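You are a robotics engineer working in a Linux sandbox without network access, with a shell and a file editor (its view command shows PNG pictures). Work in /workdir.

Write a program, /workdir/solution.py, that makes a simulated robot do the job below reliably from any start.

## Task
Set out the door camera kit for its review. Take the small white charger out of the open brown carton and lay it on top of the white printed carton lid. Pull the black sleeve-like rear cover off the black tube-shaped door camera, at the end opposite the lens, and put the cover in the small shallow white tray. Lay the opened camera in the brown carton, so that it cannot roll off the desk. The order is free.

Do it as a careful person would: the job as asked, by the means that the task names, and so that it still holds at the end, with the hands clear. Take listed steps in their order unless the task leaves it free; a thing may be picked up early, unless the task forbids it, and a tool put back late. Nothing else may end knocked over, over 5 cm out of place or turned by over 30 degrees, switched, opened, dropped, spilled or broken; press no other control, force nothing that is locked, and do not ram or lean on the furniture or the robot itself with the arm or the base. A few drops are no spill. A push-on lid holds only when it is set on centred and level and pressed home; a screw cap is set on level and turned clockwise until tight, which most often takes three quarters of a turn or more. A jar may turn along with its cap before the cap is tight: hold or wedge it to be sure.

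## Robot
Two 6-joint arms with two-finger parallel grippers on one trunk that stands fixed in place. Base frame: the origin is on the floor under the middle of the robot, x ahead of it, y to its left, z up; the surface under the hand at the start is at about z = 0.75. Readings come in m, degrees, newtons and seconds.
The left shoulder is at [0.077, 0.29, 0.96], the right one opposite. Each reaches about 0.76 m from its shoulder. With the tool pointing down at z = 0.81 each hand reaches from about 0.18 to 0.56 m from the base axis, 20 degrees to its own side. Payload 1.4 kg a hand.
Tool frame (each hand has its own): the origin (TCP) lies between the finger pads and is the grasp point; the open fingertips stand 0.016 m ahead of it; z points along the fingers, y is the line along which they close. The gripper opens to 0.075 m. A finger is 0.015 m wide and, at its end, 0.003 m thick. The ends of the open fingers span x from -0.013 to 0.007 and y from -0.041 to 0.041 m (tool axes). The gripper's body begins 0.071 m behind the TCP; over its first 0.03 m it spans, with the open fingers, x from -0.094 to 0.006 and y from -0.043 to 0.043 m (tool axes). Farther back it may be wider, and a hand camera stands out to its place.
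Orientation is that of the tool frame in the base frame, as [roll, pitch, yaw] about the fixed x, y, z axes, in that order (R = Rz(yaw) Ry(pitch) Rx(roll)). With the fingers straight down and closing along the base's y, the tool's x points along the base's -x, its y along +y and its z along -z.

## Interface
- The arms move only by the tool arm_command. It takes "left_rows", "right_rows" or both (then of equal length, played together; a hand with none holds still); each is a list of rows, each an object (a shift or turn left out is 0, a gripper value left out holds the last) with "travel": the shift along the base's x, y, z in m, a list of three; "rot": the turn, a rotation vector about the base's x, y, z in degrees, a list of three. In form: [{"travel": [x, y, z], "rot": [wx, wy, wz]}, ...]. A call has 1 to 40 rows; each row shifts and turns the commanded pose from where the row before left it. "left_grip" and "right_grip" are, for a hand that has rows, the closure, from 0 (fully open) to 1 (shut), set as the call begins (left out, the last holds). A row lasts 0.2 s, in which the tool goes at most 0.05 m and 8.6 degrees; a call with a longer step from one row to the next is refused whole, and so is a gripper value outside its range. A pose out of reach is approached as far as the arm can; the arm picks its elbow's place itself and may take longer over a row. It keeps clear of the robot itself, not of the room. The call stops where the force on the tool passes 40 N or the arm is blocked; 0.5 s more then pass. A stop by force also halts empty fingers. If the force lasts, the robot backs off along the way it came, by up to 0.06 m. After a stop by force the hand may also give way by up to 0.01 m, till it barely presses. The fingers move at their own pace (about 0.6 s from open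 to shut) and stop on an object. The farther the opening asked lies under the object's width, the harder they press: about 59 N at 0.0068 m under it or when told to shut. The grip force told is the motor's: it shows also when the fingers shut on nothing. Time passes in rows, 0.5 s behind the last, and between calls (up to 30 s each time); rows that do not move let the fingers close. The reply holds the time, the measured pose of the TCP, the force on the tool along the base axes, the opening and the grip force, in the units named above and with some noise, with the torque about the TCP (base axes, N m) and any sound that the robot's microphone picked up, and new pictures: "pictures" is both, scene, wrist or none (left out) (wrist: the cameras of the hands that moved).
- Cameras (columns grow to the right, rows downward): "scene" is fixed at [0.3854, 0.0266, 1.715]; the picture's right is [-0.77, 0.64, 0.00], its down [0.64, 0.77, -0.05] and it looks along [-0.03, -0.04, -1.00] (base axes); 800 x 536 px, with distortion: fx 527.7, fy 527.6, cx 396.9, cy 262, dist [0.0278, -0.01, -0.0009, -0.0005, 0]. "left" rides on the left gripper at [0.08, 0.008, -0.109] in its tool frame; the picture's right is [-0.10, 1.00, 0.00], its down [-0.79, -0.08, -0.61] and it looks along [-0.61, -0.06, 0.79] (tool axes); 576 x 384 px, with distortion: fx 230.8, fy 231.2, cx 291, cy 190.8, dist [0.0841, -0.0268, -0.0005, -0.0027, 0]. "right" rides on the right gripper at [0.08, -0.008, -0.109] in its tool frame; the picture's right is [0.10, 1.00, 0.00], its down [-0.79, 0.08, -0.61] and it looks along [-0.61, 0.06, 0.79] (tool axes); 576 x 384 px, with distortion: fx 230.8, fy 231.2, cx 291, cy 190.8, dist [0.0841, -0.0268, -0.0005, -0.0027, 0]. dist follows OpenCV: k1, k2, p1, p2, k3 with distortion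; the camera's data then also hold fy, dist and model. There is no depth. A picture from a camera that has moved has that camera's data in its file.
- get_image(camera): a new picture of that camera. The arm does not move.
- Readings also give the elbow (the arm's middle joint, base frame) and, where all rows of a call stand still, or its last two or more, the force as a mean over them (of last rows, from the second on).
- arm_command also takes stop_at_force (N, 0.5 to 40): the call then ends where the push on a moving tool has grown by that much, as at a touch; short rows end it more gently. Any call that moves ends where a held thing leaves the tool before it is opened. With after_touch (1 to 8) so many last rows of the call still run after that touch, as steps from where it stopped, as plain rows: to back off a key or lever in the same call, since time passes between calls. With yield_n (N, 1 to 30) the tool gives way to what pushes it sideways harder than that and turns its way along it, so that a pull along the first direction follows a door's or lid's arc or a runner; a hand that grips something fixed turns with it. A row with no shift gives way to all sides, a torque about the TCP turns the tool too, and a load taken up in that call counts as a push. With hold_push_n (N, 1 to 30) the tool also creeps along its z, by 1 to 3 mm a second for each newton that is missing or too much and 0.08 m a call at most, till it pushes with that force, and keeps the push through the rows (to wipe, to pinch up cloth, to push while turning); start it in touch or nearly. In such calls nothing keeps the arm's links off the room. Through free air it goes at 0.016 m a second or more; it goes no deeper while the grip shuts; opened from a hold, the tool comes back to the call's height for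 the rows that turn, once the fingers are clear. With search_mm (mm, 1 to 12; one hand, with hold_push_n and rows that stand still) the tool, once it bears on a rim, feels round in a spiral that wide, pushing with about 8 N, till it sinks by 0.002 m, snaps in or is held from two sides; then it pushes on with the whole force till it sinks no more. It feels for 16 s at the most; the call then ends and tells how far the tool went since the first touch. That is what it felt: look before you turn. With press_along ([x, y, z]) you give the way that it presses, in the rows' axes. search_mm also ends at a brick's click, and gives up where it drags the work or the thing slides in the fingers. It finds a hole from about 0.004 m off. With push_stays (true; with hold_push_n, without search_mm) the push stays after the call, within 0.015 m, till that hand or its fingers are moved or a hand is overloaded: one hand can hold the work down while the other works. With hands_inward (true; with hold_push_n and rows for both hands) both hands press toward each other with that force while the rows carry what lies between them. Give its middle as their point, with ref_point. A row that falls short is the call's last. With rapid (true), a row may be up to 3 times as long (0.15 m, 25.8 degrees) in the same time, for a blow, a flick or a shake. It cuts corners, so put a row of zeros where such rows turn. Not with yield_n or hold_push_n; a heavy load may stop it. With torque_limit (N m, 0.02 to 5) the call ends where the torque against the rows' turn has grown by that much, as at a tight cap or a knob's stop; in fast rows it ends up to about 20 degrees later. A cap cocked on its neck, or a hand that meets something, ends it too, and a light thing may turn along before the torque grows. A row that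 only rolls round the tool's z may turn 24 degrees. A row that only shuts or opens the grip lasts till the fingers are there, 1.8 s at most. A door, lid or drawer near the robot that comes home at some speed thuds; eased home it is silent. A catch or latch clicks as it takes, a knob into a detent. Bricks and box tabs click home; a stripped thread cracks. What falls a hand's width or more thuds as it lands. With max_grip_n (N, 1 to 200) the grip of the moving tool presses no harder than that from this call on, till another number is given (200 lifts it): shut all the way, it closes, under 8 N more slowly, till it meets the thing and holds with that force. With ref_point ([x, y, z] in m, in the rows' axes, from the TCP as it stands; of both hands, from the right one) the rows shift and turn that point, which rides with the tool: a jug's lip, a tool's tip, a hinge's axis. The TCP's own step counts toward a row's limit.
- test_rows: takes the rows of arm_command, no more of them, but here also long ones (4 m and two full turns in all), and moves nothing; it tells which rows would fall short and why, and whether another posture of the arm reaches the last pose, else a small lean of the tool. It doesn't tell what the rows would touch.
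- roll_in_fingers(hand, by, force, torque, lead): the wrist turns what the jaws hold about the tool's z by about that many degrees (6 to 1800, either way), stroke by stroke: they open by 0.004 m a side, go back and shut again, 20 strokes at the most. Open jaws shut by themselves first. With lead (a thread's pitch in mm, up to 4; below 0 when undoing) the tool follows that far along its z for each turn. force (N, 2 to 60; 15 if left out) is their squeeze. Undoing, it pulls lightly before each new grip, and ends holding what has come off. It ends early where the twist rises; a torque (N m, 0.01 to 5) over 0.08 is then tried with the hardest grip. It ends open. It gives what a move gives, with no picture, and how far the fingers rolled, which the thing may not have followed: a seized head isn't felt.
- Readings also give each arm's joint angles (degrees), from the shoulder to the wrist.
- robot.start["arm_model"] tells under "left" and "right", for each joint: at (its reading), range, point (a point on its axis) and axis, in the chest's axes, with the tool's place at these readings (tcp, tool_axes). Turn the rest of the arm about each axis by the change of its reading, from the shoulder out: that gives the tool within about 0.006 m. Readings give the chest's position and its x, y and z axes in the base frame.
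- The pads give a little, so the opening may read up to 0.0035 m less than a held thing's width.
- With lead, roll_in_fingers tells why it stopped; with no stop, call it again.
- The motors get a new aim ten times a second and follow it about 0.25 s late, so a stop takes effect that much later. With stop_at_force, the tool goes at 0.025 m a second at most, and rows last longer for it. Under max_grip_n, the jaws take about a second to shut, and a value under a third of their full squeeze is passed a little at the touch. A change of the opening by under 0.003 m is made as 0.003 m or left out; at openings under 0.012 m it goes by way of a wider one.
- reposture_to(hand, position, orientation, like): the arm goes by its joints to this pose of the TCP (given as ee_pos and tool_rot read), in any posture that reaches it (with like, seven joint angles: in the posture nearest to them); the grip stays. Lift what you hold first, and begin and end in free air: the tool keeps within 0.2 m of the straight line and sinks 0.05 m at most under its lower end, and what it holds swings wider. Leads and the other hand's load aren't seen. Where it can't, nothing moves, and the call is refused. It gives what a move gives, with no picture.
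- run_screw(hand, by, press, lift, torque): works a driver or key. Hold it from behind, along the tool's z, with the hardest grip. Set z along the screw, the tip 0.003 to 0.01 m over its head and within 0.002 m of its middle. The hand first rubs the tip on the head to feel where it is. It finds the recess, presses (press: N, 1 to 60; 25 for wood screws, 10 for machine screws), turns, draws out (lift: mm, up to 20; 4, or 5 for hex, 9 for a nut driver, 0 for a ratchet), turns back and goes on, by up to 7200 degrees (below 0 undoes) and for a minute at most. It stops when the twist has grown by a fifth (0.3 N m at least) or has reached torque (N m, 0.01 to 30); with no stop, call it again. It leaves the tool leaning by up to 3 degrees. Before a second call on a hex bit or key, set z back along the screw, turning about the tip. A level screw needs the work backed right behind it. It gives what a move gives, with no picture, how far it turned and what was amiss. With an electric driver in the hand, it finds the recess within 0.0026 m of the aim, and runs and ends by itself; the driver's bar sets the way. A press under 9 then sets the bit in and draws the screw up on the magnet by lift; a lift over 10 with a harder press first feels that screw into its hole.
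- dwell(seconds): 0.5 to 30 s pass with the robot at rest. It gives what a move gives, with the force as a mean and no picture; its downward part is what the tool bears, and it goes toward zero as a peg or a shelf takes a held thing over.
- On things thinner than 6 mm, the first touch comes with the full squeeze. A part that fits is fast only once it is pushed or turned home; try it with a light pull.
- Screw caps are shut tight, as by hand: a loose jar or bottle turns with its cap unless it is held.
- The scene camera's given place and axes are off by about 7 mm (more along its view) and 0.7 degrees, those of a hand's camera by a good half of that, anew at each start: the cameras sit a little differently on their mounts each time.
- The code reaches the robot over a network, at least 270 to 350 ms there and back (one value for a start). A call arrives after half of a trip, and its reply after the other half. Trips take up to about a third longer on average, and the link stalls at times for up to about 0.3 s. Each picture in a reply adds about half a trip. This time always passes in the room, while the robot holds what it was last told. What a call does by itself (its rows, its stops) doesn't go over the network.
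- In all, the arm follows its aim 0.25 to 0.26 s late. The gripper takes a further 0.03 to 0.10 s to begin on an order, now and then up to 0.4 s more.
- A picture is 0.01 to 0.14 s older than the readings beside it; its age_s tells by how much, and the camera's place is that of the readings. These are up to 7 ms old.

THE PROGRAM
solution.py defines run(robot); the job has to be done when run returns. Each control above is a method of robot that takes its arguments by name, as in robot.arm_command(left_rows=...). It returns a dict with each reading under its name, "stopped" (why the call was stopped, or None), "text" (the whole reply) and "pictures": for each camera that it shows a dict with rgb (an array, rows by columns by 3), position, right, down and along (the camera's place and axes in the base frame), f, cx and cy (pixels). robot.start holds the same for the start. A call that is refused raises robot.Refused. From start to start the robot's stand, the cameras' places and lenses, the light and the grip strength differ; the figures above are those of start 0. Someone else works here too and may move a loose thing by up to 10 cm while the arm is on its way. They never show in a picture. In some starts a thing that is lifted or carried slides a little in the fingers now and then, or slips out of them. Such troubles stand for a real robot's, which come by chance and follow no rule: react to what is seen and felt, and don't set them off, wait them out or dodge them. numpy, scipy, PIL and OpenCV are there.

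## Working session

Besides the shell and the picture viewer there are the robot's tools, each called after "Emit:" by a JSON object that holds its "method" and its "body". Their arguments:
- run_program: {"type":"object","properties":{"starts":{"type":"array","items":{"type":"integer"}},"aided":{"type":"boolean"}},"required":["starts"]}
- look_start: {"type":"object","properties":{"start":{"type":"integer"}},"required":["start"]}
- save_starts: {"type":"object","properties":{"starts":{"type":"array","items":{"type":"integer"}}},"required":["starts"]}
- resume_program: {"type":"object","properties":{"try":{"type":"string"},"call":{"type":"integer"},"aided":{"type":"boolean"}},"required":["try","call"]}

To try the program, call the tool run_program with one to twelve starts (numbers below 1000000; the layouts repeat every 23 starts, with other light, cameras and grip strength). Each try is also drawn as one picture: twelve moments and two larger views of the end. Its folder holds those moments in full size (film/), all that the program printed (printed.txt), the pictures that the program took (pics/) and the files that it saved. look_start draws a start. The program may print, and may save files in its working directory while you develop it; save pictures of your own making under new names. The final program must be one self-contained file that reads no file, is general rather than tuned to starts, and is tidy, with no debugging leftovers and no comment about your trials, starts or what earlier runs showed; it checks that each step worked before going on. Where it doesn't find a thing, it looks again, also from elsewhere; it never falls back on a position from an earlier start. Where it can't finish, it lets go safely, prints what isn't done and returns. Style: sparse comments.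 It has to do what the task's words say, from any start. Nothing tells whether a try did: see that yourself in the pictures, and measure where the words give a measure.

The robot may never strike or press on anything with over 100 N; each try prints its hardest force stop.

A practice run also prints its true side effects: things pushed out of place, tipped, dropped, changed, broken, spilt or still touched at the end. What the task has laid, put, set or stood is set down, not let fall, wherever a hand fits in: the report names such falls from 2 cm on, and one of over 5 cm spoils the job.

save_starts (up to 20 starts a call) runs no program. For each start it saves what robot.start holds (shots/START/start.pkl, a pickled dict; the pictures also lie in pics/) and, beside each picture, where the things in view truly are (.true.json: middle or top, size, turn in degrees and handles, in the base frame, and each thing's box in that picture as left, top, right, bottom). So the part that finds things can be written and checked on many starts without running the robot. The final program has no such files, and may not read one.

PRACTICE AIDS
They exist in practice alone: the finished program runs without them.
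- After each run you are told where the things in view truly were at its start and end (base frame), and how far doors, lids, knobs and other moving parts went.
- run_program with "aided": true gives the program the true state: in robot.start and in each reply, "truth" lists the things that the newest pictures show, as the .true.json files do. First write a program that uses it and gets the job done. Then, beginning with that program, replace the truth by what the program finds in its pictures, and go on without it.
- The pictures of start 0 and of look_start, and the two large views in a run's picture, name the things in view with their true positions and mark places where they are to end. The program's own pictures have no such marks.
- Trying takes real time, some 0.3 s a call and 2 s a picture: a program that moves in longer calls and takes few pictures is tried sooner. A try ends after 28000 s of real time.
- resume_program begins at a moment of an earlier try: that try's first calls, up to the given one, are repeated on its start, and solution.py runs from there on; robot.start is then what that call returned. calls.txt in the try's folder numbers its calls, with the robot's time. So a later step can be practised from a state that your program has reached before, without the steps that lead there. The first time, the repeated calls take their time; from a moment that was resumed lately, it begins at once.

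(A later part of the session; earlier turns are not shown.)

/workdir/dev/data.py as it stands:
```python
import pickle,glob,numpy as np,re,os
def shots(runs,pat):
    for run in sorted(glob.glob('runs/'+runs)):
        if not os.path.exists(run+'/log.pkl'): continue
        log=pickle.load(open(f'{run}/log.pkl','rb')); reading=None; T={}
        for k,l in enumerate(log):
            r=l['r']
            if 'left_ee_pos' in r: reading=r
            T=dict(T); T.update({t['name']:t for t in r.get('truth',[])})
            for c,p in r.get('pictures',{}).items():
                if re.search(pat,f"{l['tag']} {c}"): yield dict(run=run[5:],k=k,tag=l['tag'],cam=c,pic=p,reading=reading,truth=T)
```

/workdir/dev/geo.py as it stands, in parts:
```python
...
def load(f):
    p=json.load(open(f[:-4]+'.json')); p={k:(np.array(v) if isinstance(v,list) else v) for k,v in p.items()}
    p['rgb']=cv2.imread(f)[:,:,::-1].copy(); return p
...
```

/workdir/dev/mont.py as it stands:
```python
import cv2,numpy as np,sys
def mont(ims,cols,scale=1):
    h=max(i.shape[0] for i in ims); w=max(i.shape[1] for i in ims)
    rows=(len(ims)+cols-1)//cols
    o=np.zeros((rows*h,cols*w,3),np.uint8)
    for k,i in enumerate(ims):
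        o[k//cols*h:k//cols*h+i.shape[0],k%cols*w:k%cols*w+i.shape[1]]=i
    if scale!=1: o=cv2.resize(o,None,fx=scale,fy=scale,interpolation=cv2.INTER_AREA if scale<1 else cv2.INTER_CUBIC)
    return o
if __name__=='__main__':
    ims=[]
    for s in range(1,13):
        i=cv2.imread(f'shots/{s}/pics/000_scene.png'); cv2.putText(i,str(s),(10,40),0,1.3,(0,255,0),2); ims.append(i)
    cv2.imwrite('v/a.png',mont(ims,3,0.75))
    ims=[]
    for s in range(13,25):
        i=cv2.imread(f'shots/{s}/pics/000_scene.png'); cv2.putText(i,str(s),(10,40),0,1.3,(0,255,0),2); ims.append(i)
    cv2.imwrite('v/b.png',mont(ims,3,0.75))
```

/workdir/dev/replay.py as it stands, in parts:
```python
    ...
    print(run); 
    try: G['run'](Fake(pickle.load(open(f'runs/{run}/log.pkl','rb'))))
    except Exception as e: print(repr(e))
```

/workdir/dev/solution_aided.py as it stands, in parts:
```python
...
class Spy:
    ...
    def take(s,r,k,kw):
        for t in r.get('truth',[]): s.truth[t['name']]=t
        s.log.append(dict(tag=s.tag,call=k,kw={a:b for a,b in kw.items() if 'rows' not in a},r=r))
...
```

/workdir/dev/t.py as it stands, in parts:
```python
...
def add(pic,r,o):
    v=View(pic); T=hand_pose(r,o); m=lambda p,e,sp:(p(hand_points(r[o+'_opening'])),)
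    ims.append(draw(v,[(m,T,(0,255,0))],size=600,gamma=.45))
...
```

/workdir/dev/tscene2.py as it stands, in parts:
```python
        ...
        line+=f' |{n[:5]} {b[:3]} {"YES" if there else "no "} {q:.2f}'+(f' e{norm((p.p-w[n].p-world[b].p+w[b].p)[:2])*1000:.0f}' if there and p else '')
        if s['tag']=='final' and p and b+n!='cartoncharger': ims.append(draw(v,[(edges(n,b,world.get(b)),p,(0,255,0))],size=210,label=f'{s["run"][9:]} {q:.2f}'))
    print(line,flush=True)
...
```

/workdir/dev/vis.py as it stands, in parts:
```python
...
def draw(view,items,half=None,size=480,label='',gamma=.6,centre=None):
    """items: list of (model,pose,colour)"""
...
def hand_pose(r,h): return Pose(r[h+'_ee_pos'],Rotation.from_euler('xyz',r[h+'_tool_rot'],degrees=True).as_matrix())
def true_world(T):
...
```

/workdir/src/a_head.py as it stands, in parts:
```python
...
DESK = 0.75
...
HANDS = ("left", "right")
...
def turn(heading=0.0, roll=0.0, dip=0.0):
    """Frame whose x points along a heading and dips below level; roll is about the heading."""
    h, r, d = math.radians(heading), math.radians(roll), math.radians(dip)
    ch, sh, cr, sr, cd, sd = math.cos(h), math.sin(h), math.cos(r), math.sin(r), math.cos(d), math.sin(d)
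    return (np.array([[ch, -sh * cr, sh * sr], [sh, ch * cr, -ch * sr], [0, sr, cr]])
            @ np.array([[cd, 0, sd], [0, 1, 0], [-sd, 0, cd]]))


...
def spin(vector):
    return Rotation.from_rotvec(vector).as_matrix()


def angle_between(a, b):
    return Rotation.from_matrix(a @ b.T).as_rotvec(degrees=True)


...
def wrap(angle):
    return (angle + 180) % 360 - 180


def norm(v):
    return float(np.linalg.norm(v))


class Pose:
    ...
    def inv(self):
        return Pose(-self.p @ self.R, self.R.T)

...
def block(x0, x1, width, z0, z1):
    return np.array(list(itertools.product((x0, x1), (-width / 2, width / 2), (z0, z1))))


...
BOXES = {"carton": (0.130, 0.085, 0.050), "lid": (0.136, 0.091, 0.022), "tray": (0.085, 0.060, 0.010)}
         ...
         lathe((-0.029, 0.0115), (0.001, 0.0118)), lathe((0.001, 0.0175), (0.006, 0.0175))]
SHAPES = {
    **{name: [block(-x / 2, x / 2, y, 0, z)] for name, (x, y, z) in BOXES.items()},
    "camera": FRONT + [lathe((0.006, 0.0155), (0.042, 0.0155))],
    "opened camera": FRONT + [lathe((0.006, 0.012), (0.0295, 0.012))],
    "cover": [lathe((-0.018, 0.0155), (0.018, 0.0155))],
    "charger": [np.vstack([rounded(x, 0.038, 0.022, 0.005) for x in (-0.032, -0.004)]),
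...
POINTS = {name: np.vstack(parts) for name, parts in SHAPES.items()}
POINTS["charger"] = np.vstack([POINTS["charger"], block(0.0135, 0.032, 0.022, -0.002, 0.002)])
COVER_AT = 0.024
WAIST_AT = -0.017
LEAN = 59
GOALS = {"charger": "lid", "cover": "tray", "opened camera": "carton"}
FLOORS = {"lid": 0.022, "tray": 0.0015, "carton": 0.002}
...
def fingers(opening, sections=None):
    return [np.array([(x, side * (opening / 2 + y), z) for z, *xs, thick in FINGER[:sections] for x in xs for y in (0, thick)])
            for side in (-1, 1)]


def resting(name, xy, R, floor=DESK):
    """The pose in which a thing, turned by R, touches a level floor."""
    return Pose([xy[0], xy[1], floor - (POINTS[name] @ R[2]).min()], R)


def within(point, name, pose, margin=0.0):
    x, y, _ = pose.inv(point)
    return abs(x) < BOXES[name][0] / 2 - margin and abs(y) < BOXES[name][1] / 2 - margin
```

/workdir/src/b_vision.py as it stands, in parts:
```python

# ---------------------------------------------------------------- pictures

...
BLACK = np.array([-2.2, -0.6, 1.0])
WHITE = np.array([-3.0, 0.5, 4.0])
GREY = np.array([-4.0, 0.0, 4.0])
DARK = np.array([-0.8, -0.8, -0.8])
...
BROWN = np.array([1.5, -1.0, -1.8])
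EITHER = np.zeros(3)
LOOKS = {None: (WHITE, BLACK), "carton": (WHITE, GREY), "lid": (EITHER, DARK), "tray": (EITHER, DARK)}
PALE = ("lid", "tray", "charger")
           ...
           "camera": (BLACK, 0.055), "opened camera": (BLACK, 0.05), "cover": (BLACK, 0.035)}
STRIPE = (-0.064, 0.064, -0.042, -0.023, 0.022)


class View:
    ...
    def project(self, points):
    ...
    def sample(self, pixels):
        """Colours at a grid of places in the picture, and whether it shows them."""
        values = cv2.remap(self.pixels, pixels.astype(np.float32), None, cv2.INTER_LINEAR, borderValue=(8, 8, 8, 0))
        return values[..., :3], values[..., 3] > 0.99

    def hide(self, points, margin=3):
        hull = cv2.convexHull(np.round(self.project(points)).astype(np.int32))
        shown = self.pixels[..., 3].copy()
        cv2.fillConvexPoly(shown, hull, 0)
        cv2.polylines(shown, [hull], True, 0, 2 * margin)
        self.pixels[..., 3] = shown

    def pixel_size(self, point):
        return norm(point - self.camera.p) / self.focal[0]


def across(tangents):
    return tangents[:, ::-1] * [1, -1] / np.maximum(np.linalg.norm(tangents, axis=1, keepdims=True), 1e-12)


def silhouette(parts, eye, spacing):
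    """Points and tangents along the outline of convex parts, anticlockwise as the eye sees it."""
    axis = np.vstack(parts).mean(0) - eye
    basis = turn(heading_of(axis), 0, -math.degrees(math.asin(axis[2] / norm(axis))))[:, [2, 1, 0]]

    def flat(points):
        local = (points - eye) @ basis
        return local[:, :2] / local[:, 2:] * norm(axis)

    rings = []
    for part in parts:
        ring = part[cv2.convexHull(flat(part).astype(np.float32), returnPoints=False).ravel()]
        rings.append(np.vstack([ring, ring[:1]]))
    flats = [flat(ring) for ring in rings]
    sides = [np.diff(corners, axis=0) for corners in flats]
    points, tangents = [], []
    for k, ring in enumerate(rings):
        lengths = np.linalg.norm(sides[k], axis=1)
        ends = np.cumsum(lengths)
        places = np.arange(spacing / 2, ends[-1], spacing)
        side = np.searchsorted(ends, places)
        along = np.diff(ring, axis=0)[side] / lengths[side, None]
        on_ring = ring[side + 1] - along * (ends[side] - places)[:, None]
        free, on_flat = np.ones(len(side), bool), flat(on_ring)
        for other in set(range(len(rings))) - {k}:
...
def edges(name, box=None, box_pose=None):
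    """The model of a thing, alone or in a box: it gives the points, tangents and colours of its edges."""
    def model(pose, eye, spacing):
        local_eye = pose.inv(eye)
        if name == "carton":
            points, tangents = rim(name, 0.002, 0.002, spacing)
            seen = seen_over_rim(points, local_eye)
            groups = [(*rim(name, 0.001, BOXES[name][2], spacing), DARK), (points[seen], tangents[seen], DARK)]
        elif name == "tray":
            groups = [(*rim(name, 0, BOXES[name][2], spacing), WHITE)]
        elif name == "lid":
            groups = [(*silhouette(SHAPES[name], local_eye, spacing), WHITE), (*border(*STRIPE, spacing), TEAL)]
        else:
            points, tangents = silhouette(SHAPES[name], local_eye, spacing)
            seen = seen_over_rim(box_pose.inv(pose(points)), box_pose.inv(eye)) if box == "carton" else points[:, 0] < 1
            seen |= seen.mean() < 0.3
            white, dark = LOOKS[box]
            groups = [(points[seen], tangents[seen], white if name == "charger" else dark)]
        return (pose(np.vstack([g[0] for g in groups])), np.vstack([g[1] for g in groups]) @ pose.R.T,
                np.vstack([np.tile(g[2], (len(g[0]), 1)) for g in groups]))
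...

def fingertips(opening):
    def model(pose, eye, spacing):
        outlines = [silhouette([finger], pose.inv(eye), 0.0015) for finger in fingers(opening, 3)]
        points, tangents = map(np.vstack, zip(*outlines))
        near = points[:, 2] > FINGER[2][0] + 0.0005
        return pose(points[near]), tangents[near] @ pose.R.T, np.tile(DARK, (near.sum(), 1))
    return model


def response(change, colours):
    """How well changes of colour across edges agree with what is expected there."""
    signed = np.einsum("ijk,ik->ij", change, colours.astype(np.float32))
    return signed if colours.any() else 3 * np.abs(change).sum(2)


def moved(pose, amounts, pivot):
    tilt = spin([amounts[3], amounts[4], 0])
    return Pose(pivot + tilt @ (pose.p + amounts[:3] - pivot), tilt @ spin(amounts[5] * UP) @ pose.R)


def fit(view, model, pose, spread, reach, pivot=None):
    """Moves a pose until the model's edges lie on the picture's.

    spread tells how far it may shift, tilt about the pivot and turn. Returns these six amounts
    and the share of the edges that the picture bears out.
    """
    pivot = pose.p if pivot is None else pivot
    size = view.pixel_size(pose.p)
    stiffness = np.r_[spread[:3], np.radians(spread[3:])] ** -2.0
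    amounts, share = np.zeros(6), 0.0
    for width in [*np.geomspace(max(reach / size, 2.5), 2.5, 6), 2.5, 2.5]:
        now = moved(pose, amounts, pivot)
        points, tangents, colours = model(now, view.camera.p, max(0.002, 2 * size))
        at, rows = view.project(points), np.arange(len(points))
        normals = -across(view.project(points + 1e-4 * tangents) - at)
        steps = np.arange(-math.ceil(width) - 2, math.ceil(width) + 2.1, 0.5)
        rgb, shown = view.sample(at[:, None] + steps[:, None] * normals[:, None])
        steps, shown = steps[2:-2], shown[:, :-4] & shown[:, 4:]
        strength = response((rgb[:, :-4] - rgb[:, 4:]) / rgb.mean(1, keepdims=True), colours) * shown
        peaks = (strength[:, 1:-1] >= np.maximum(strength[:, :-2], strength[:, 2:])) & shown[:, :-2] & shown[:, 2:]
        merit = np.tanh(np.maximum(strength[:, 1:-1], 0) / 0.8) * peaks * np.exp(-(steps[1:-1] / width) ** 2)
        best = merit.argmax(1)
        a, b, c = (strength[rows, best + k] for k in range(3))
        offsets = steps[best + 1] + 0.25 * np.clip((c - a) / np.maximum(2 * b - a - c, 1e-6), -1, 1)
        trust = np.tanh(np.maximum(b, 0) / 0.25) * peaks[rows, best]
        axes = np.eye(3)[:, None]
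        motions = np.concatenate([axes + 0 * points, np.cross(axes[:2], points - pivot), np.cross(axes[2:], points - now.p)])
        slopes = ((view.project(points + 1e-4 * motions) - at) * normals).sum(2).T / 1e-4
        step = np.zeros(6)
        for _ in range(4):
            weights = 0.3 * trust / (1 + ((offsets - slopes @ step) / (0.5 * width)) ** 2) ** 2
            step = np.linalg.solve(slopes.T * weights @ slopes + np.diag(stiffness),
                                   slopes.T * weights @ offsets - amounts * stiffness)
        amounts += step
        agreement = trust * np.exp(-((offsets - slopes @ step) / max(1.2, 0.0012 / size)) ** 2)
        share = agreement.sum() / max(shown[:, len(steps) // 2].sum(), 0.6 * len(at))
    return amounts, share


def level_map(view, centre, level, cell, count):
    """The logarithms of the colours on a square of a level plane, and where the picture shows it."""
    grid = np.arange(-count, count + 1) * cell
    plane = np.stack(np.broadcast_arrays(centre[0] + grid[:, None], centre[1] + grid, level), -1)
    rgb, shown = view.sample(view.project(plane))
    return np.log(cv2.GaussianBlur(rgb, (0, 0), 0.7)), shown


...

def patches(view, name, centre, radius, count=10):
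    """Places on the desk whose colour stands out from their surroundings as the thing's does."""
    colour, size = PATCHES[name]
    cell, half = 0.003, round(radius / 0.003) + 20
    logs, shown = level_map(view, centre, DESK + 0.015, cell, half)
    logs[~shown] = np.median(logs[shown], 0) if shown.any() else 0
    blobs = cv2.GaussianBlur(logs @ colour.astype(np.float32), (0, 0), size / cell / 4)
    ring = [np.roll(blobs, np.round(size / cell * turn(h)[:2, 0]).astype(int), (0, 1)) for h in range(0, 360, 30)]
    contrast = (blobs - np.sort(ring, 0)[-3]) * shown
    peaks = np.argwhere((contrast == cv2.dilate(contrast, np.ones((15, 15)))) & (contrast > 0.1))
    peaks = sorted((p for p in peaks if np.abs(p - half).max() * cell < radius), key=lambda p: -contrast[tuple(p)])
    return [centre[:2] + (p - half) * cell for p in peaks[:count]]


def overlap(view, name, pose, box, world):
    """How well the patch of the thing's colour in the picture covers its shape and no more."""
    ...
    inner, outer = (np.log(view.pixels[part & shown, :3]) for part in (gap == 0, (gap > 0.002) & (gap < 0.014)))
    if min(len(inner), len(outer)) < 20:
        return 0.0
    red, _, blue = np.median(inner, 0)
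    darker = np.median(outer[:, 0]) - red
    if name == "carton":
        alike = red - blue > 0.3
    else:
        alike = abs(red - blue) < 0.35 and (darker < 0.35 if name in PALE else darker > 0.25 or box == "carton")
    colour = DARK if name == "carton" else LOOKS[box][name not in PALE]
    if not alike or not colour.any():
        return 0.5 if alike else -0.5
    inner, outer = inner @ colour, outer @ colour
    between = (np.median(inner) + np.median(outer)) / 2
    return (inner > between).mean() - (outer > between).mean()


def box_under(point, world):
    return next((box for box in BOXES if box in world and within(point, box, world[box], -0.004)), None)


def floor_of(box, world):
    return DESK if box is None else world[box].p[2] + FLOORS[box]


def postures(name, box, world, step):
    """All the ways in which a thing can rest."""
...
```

View /workdir/v/a.png

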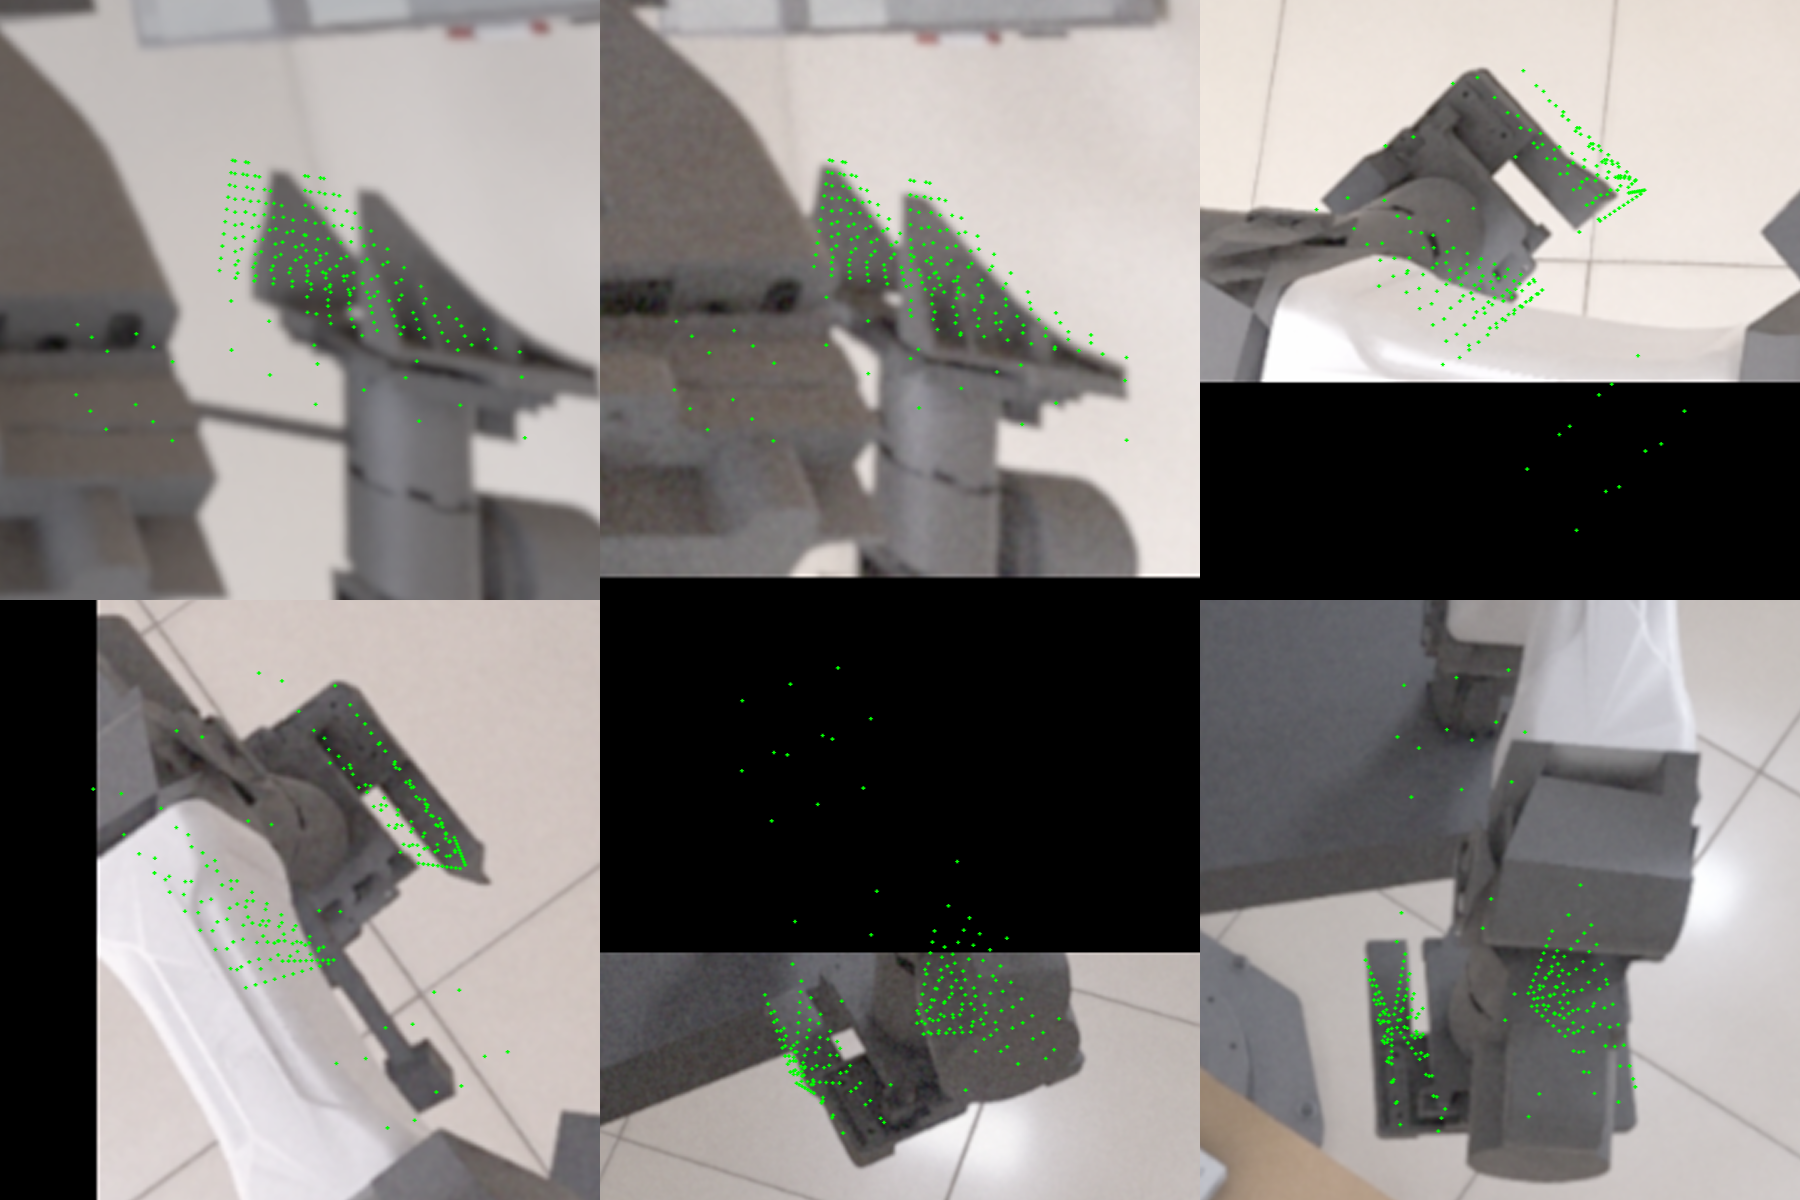

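```bash
cd /workdir && python3 - <<'E'
s=open('src/b_vision.py').read()
# silhouette with screens
s=s.replace('''def silhouette(parts, eye, spacing):
    """Points and tangents along the outline of convex parts, anticlockwise as the eye sees it."""''','''def silhouette(parts, eye, spacing, screens=()):
    """Points and tangents along the outline of convex parts, anticlockwise, where no screen meets it."""''')
s=s.replace("    for part in parts:\n        ring = part[","    for part in [*parts, *screens]:\n        ring = part[").replace("for k, ring in enumerate(rings):","for k, ring in enumerate(rings[:len(parts)]):")
a=s.index('def fingertips(')
s=s[:a]+'''def held_edges(name, screens, colour):
    """The model of a thing in the air; screens are the fingers that hold it, in its frame."""
    def model(pose, eye, spacing):
        points, tangents = silhouette(SHAPES[name], pose.inv(eye), spacing, screens)
        return pose(points), tangents @ pose.R.T, np.tile(colour, (len(points), 1))
    return model


'''+s[a:]
a=s.index('def moved('); b=s.index('    size = view.pixel_size(pose.p)\n    stiffness')
s=s[:a]+'''def fit(view, model, pose, spread, reach):
    """Moves a pose until the model's edges lie on the picture's; returns the share of them that do, and it.

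    spread tells how far the pose may shift along, and turn about, the base axes.
    """
'''+s[b:]
s=s.replace("amounts, share = np.zeros(6), 0.0","amounts, share, now = np.zeros(6), 0.0, pose").replace("        now = moved(pose, amounts, pivot)\n","")
s=s.replace("np.concatenate([axes + 0 * points, np.cross(axes[:2], points - pivot), np.cross(axes[2:], points - now.p)])","np.concatenate([axes + 0 * points, np.cross(axes, points - now.p)])")
s=s.replace("        amounts += step\n","        amounts += step\n        now = Pose(pose.p + amounts[:3], spin(amounts[3:]) @ pose.R)\n").replace("    return amounts, share","    return share, now")
s=s.replace("        at, rows = view.project(points)","        if len(points) < 8:\n            return 0.0, pose\n        at, rows = view.project(points)")
a=s.index('def level_map('); b=s.index('def patches(')
s=s[:a]+'''def plane_map(view, plane, cell, count):
    """The logarithms of the colours on a square of a plane, and where the picture shows it."""
    grid = np.arange(-count, count + 1) * cell
    rgb, shown = view.sample(view.project(plane(np.stack(np.broadcast_arrays(grid[:, None], grid, 0.0), -1))))
    return np.log(cv2.GaussianBlur(rgb, (0, 0), 0.7)), shown


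def scan(view, model, poses, plane, radius):
    """Slides each pose about along a plane; returns the best score and place of each."""
    cell, count, pad = 0.002, round(radius / 0.002), 55
    logs, shown = plane_map(view, plane, cell, count + pad)
    stride, logs, shown = [len(logs), 1], logs.reshape(-1, 3), shown.ravel()
    shifts = np.array(list(itertools.product(range(-count, count + 1, 2), repeat=2)))
    starts = (shifts + count + pad) @ stride
    eye, found = plane.inv(view.camera.p), []

    def on_plane(points):
        rays = plane.inv(points) - eye
        return eye[:2] - rays[:, :2] * eye[2] / rays[:, 2:]

    for pose in poses if shown[starts].any() else []:
        points, tangents, colours = model(pose, view.camera.p, 0.007)
        at = on_plane(points)
        normals = across(on_plane(points + 1e-4 * tangents) - at)
        inner, outer = (np.clip(np.round((at + side * normals) / cell), -pad, pad).astype(int) @ stride
                        for side in (-0.004, 0.004))
        inner, outer = inner[:, None] + starts, outer[:, None] + starts
        seen = shown[inner] & shown[outer]
        votes = np.tanh(response(logs.take(inner, 0) - logs.take(outer, 0), colours) / 0.6) * seen
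        scores = votes.sum(0) / np.maximum(seen.sum(0), 0.7 * len(at) + 1e-6)
        found.append((scores.max(), pose + plane.R[:, :2] @ shifts[scores.argmax()] * cell))
    return found


'''+s[b:]
s=s.replace("level_map(view, centre, DESK + 0.015, cell, half)","plane_map(view, Pose([*centre[:2], DESK + 0.015]), cell, half)")
s=s.replace('''        alike = abs(red - blue) < 0.35 and (darker < 0.35 if name in PALE else darker > 0.25 or box == "carton")
    colour = DARK if name == "carton" else LOOKS[box][name not in PALE]
    if not alike or not colour.any():
        return 0.5 if alike else -0.5
''','''        limit = {True: -0.5, False: 0.3}[box == "carton"]
        alike = abs(red - blue) < 0.35 and (darker < limit) == (name in PALE)
    if not alike:
        return -0.5
    colour = DARK if name == "carton" else WHITE if name in PALE else DARK_IN[box]
''')
s=s.replace('''LOOKS = {None: (WHITE, BLACK), "carton": (WHITE, GREY), "lid": (EITHER, DARK), "tray": (EITHER, DARK)}''','''DARK_IN = {None: BLACK, "carton": GREY, "lid": DARK, "tray": DARK}''').replace("EITHER = np.zeros(3)\n","")
s=s.replace('''            white, dark = LOOKS[box]
            groups = [(points[seen], tangents[seen], white if name == "charger" else dark)]''','''            groups = [(points[seen], tangents[seen], WHITE if name in PALE else DARK_IN[box])]''')
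s=s.replace('''    signed = np.einsum("ijk,ik->ij", change, colours.astype(np.float32))
    return signed if colours.any() else 3 * np.abs(change).sum(2)
''','''    return np.einsum("ijk,ik->ij", change, colours.astype(np.float32))
''')
s=s.replace("STRIPE = (-0.064, 0.064, -0.042, -0.023, 0.022)","STRIPE = (-0.064, 0.064, -0.042, -0.023, 0.022)\nPRINTED_RING = (-0.040, 0.011, 0.022)")
a=s.index('def box_under(')
s=s[:a]+'''def postures(name, box, world):
    """All the ways in which a thing can rest."""
    half, full = np.arange(0, 180, 7.5), np.arange(0, 360, 7.5)
    if name in BOXES:
        return [turn(h) for h in (full if name == "lid" else half)]
    if name == "cover":
        return [turn(h) for h in half[::2]] + [turn(0, 0, 90)]
    if name == "charger":
        leaning = [turn(world[box].heading + h, 0, LEAN) for h in (0, 90, 180, 270)] if box == "carton" else []
        return leaning + [turn(h) @ R for h in full[::2] for R in (turn(), turn(0, 90))] + [turn(h, 0, -90) for h in half[::2]]
    return [turn(h, 0, -3) for h in full]


def possible(name, pose, box, world):
    if name in BOXES:
        return True
    if box_under(pose.p, world) != box:
        return False
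    if box == "carton" and name == "charger" and 0.5 < -pose.R[2, 0] < 0.97:
        return not within(pose([-0.032, 0, 0]), box, world[box], 0.02)
    if box == "carton":
        return all(within(end, box, world[box], -0.002) for end in pose(np.vstack(SHAPES[name]))[::5])
    return box != "lid" or name != "cover" or norm((pose.p - world[box](PRINTED_RING))[:2]) > 0.018


def candidates(view, name, world, box, centre, radius):
    """Rough places of a thing around a centre, in a box or on the desk."""
    floor = floor_of(box, world)
    poses = [resting(name, centre, R, floor) for R in postures(name, box, world)]
    plane = Pose([*centre[:2], floor + (BOXES[name][2] if name in BOXES else 0.017)])
    found = scan(view, edges(name, box, world.get(box)), poses, plane, radius)
    return sorted([(score, pose, box) for score, pose in found if possible(name, pose, box, world)], key=lambda f: -f[0])


def best_fit(view, name, world, rough, spread, count=7):
    """Fits the likeliest of the rough places; returns the best one's score and pose."""
    best, tried = (0.0, None), []
    for score, pose, box in sorted(rough, key=lambda f: -f[0]):
        if len(tried) < count and all(norm(pose.p - other.p) > 0.012 or norm(angle_between(pose.R, other.R)) > 12 for other in tried):
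            tried.append(pose)
            share, pose = fit(view, edges(name, box, world.get(box)), pose, spread, 0.007)
            best = max(best, ((score + share + overlap(view, name, pose, box, world)) / 3, pose), key=lambda f: f[0])
    return best


def lid_top(view, pose):
    logs, shown = plane_map(view, pose * Pose([0, 0, BOXES["lid"][2]]), 0.002, 31)
    return cv2.GaussianBlur(logs.mean(2), (0, 0), 1.0)[:, 11:-11], shown[:, 11:-11]


def lying_on_lid(view, pose, bare):
    """Where something pale lies on the lid, by what has changed since it was seen bare."""
    top, shown = lid_top(view, pose)
    shown = cv2.erode((shown & bare[1]).astype(np.uint8), np.ones((7, 7))) > 0
    if shown.mean() < 0.6:
        return None
    change = (top - bare[0] - np.median((top - bare[0])[shown])) * shown
    change -= cv2.GaussianBlur(change, (0, 0), 12)
    if not 0.045 < (np.abs(change) > 0.18).mean() < 0.4:
        return None
    x, y = (np.argwhere(change > 0.1).mean(0) - [31, 20]) * 0.002
    return pose * Pose([x, y, FLOORS["lid"] + 0.011])
'''
open('src/b_vision.py','w').write(s)

s=open('src/a_head.py').read()
s=s.replace('COVER_AT = 0.024\nWAIST_AT = -0.017\n','''for _name in ("camera", "opened camera"):
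    POINTS[_name] = np.vstack([POINTS[_name], ANTENNA_TIP])
COVER_AT = 0.024
''').replace("SHAPES = {","ANTENNA_TIP = (-0.063, 0, 0)\nSHAPES = {")
s+='''

def box_under(point, world):
    return next((box for box in BOXES if box in world and within(point, box, world[box], -0.004)), None)


def floor_of(box, world):
    return DESK if box is None else world[box].p[2] + FLOORS[box]
'''
open('src/a_head.py','w').write(s)
E
cat > dev/thand.py <<'E'
from vis import *
from data import shots
from mont import mont
import sys,pickle
HS=[.015,.015,.008,3,3,8]
def hview(s,mount,load=None):
    h=s['cam']; T=hand_pose(s['reading'],h); v=View(s['pic'],-T.R@mount[h])
    for f in fingers(s['reading'][h+'_opening']): v.hide(T(f))
    v.hide(T(block(-0.094,0.007,0.13,-0.1,-0.06)))
    return v,T
def mounts(run):
    S=pickle.load(open(f'runs/{run}/log.pkl','rb'))[0]['r']; m={}
    for h in HANDS:
        T=hand_pose(S,h); q,p=fit(View(S['pictures'][h]),fingertips(S[h+'_opening']),T,[.006]*3+[.01]*3,.012); m[h]=T.inv(p.p)
    return m
if __name__=='__main__':
  ims=[]; last=None
  for s in shots('00[56]*',sys.argv[1]):
    if s['run']!=last: M=mounts(s['run']); last=s['run']
    v,T=hview(s,M); w=true_world(s['truth']); world={}; line=s['run'][9:]+' '+s['tag']
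    for nb in sys.argv[2].split(','):
        n,b=(nb.split('@')+[None])[:2]
        rough=candidates(v,n,world,b,w[n].p,0.04); q,p=best_fit(v,n,world,rough,HS)
        if p is None: line+=' none'; continue
        world[n]=p
        far=[r for r in rough if norm((r[1].p-p.p)[:2])>0.02 or norm(angle_between(r[1].R,p.R))>25]; q2,p2=best_fit(v,n,world,far,HS)
        dh=wrap(p.heading-w[n].heading); dh=wrap(2*dh)/2 if n in('tray','carton','cover') else dh
        line+=f' |{n[:5]} {q:.2f}/{q2:.2f} d{np.round((p.p-w[n].p)*1000).astype(int)} h{dh:.0f} t{np.degrees(np.arccos(min(1,p.R[:,2]@w[n].R[:,2]))):.0f}'
    ims.append(draw(v,[(edges(n,b,world.get(b)),p,(0,255,0))],size=310,label=f'{s["run"][9:]} {q:.2f}'))
    print(line,flush=True)
  cv2.imwrite('v/'+(sys.argv[3] if len(sys.argv)>3 else 'a')+'.png',mont(ims,6))
E
python3 dev/thand.py 'hover charger' carton,charger@carton a; python3 dev/thand.py 'hover camera' camera b;python3 dev/thand.py 'hover tray' tray c;python3 dev/thand.py 'hover carton' carton d; python3 dev/thand.py 'hover lid' lid e; python3 -c "
import cv2,numpy as np
cv2.imwrite('v/a.png',np.vstack([cv2.imread(f'v/{k}.png') for k in 'bcd']))"
```

```text
1 hover charger |carto 0.51/0.40 d[ 5 -8 -1] h-3 t2 |charg 0.99/0.85 d[ 2 -5  1] h-3 t3
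10 hover charger |carto 0.57/0.34 d[ 2  0 -2] h-2 t2 |charg 0.99/0.87 d[ 1 -2 -1] h-3 t4
12 hover charger |carto 0.53/0.42 d[ 8 -9  3] h3 t5 |charg 0.99/0.88 d[ 4 -6  1] h2 t2
19 hover charger |carto 0.53/0.41 d[ 3 -5  0] h-2 t2 |charg 0.99/0.86 d[ 1 -2  1] h-2 t2
2 hover charger |carto 0.51/0.39 d[ 1 -4 -2] h3 t1 |charg 0.99/0.89 d[-2 -2  0] h2 t3
24 hover charger |carto 0.49/0.37 d[ 7 -4  2] h1 t7 |charg 0.99/0.87 d[ 3 -5  0] h-1 t2
3 hover charger |carto 0.51/0.39 d[  6 -17   5] h-1 t6 |charg 0.99/0.86 d[  4 -11   3] h0 t1
4 hover charger |carto 0.50/0.35 d[ 4 -4 -1] h-2 t2 |charg 0.99/0.89 d[ 1 -2  1] h-3 t3
5 hover charger |carto 0.56/0.40 d[ 5 -3  1] h1 t3 |charg 0.99/0.90 d[ 2 -2  0] h1 t1
6 hover charger |carto 0.50/0.34 d[ 4 -7 -2] h-2 t4 |charg 0.99/0.85 d[ 0 -2  0] h-2 t2
7 hover charger |carto 0.39/0.36 d[ 16 -12  -2] h2 t1 |charg 0.98/0.81 d[ 3 -5  3] h4 t5
1 hover camera |camer 0.71/0.68 d[  1 -10   2] h-5 t0
10 hover camera |camer 0.72/0.66 d[-2 -2  1] h-5 t0
12 hover camera |camer 0.78/0.67 d[  3 -15   0] h2 t2
19 hover camera |camer 0.71/0.67 d[ -5 -10   4] h-2 t1
2 hover camera |camer 0.74/0.68 d[ 4 -4 -2] h3 t2
24 hover camera |camer 0.70/0.68 d[ 3 -8  0] h-5 t0
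3 hover camera |camer 0.72/0.66 d[ -7 -16  -1] h-3 t2
4 hover camera |camer 0.73/0.68 d[-2 -5  4] h-3 t1
5 hover camera |camer 0.74/0.66 d[ 5 -8 -2] h2 t2
6 hover camera |camer 0.71/0.66 d[-2 -2  3] h-4 t0
1 hover tray |tray 0.98/0.54 d[-3  3 -1] h-2 t3
10 hover tray |tray 0.93/0.55 d[-6 -3 -9] h-1 t4
12 hover tray |tray 0.97/0.45 d[1 3 2] h-1 t2
2 hover tray |tray 0.91/0.51 d[ 7 -8 -5] h4 t3
24 hover tray |tray 0.88/0.43 d[-5  1  0] h-3 t4
3 hover tray |tray 0.50/0.50 d[ 25  34 -17] h89 t4
4 hover tray |tray 0.86/0.48 d[1 0 2] h-1 t2
5 hover tray |tray 0.96/0.51 d[-1 -2 -6] h-1 t3
6 hover tray |tray 0.89/0.47 d[3 3 3] h1 t2
1 hover carton |carto 0.55/0.38 d[ -1 -13   6] h-0 t1
10 hover carton |carto 0.49/0.28 d[30 31  3] h-1 t2
12 hover carton |carto 0.43/0.36 d[31 16  2] h5 t3
2 hover carton |carto 0.60/0.32 d[40 35  1] h2 t1
24 hover carton |carto 0.55/0.39 d[  0 -10   4] h-1 t1
3 hover carton |carto 0.44/0.36 d[16 24 11] h-8 t3
4 hover carton |carto 0.50/0.32 d[28 31  3] h0 t7
5 hover carton |carto 0.48/0.34 d[19  8  4] h2 t2
6 hover carton |carto 0.45/0.31 d[28 27 -1] h3 t2
1 hover lid |lid 0.95/0.52 d[  2 -13   2] h-1 t4
10 hover lid |lid 0.90/0.57 d[ 4  1 -3] h-2 t3
12 hover lid |lid 0.82/0.50 d[ -5 -15   8] h3 t4
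19 hover lid |lid 0.91/0.63 d[-2 -8  5] h0 t4
2 hover lid |lid 0.95/0.63 d[-6  1  3] h3 t1
24 hover lid |lid 0.93/0.52 d[  0 -14   2] h-1 t4
3 hover lid |lid 0.69/0.51 d[ -2 -18  12] h1 t7
4 hover lid |lid 0.95/0.62 d[ 2 -7 -1] h-1 t3
5 hover lid |lid 0.92/0.58 d[ 2 -5  1] h1 t2
6 hover lid |lid 0.96/0.62 d[ 1 -3  1] h-1 t2
```

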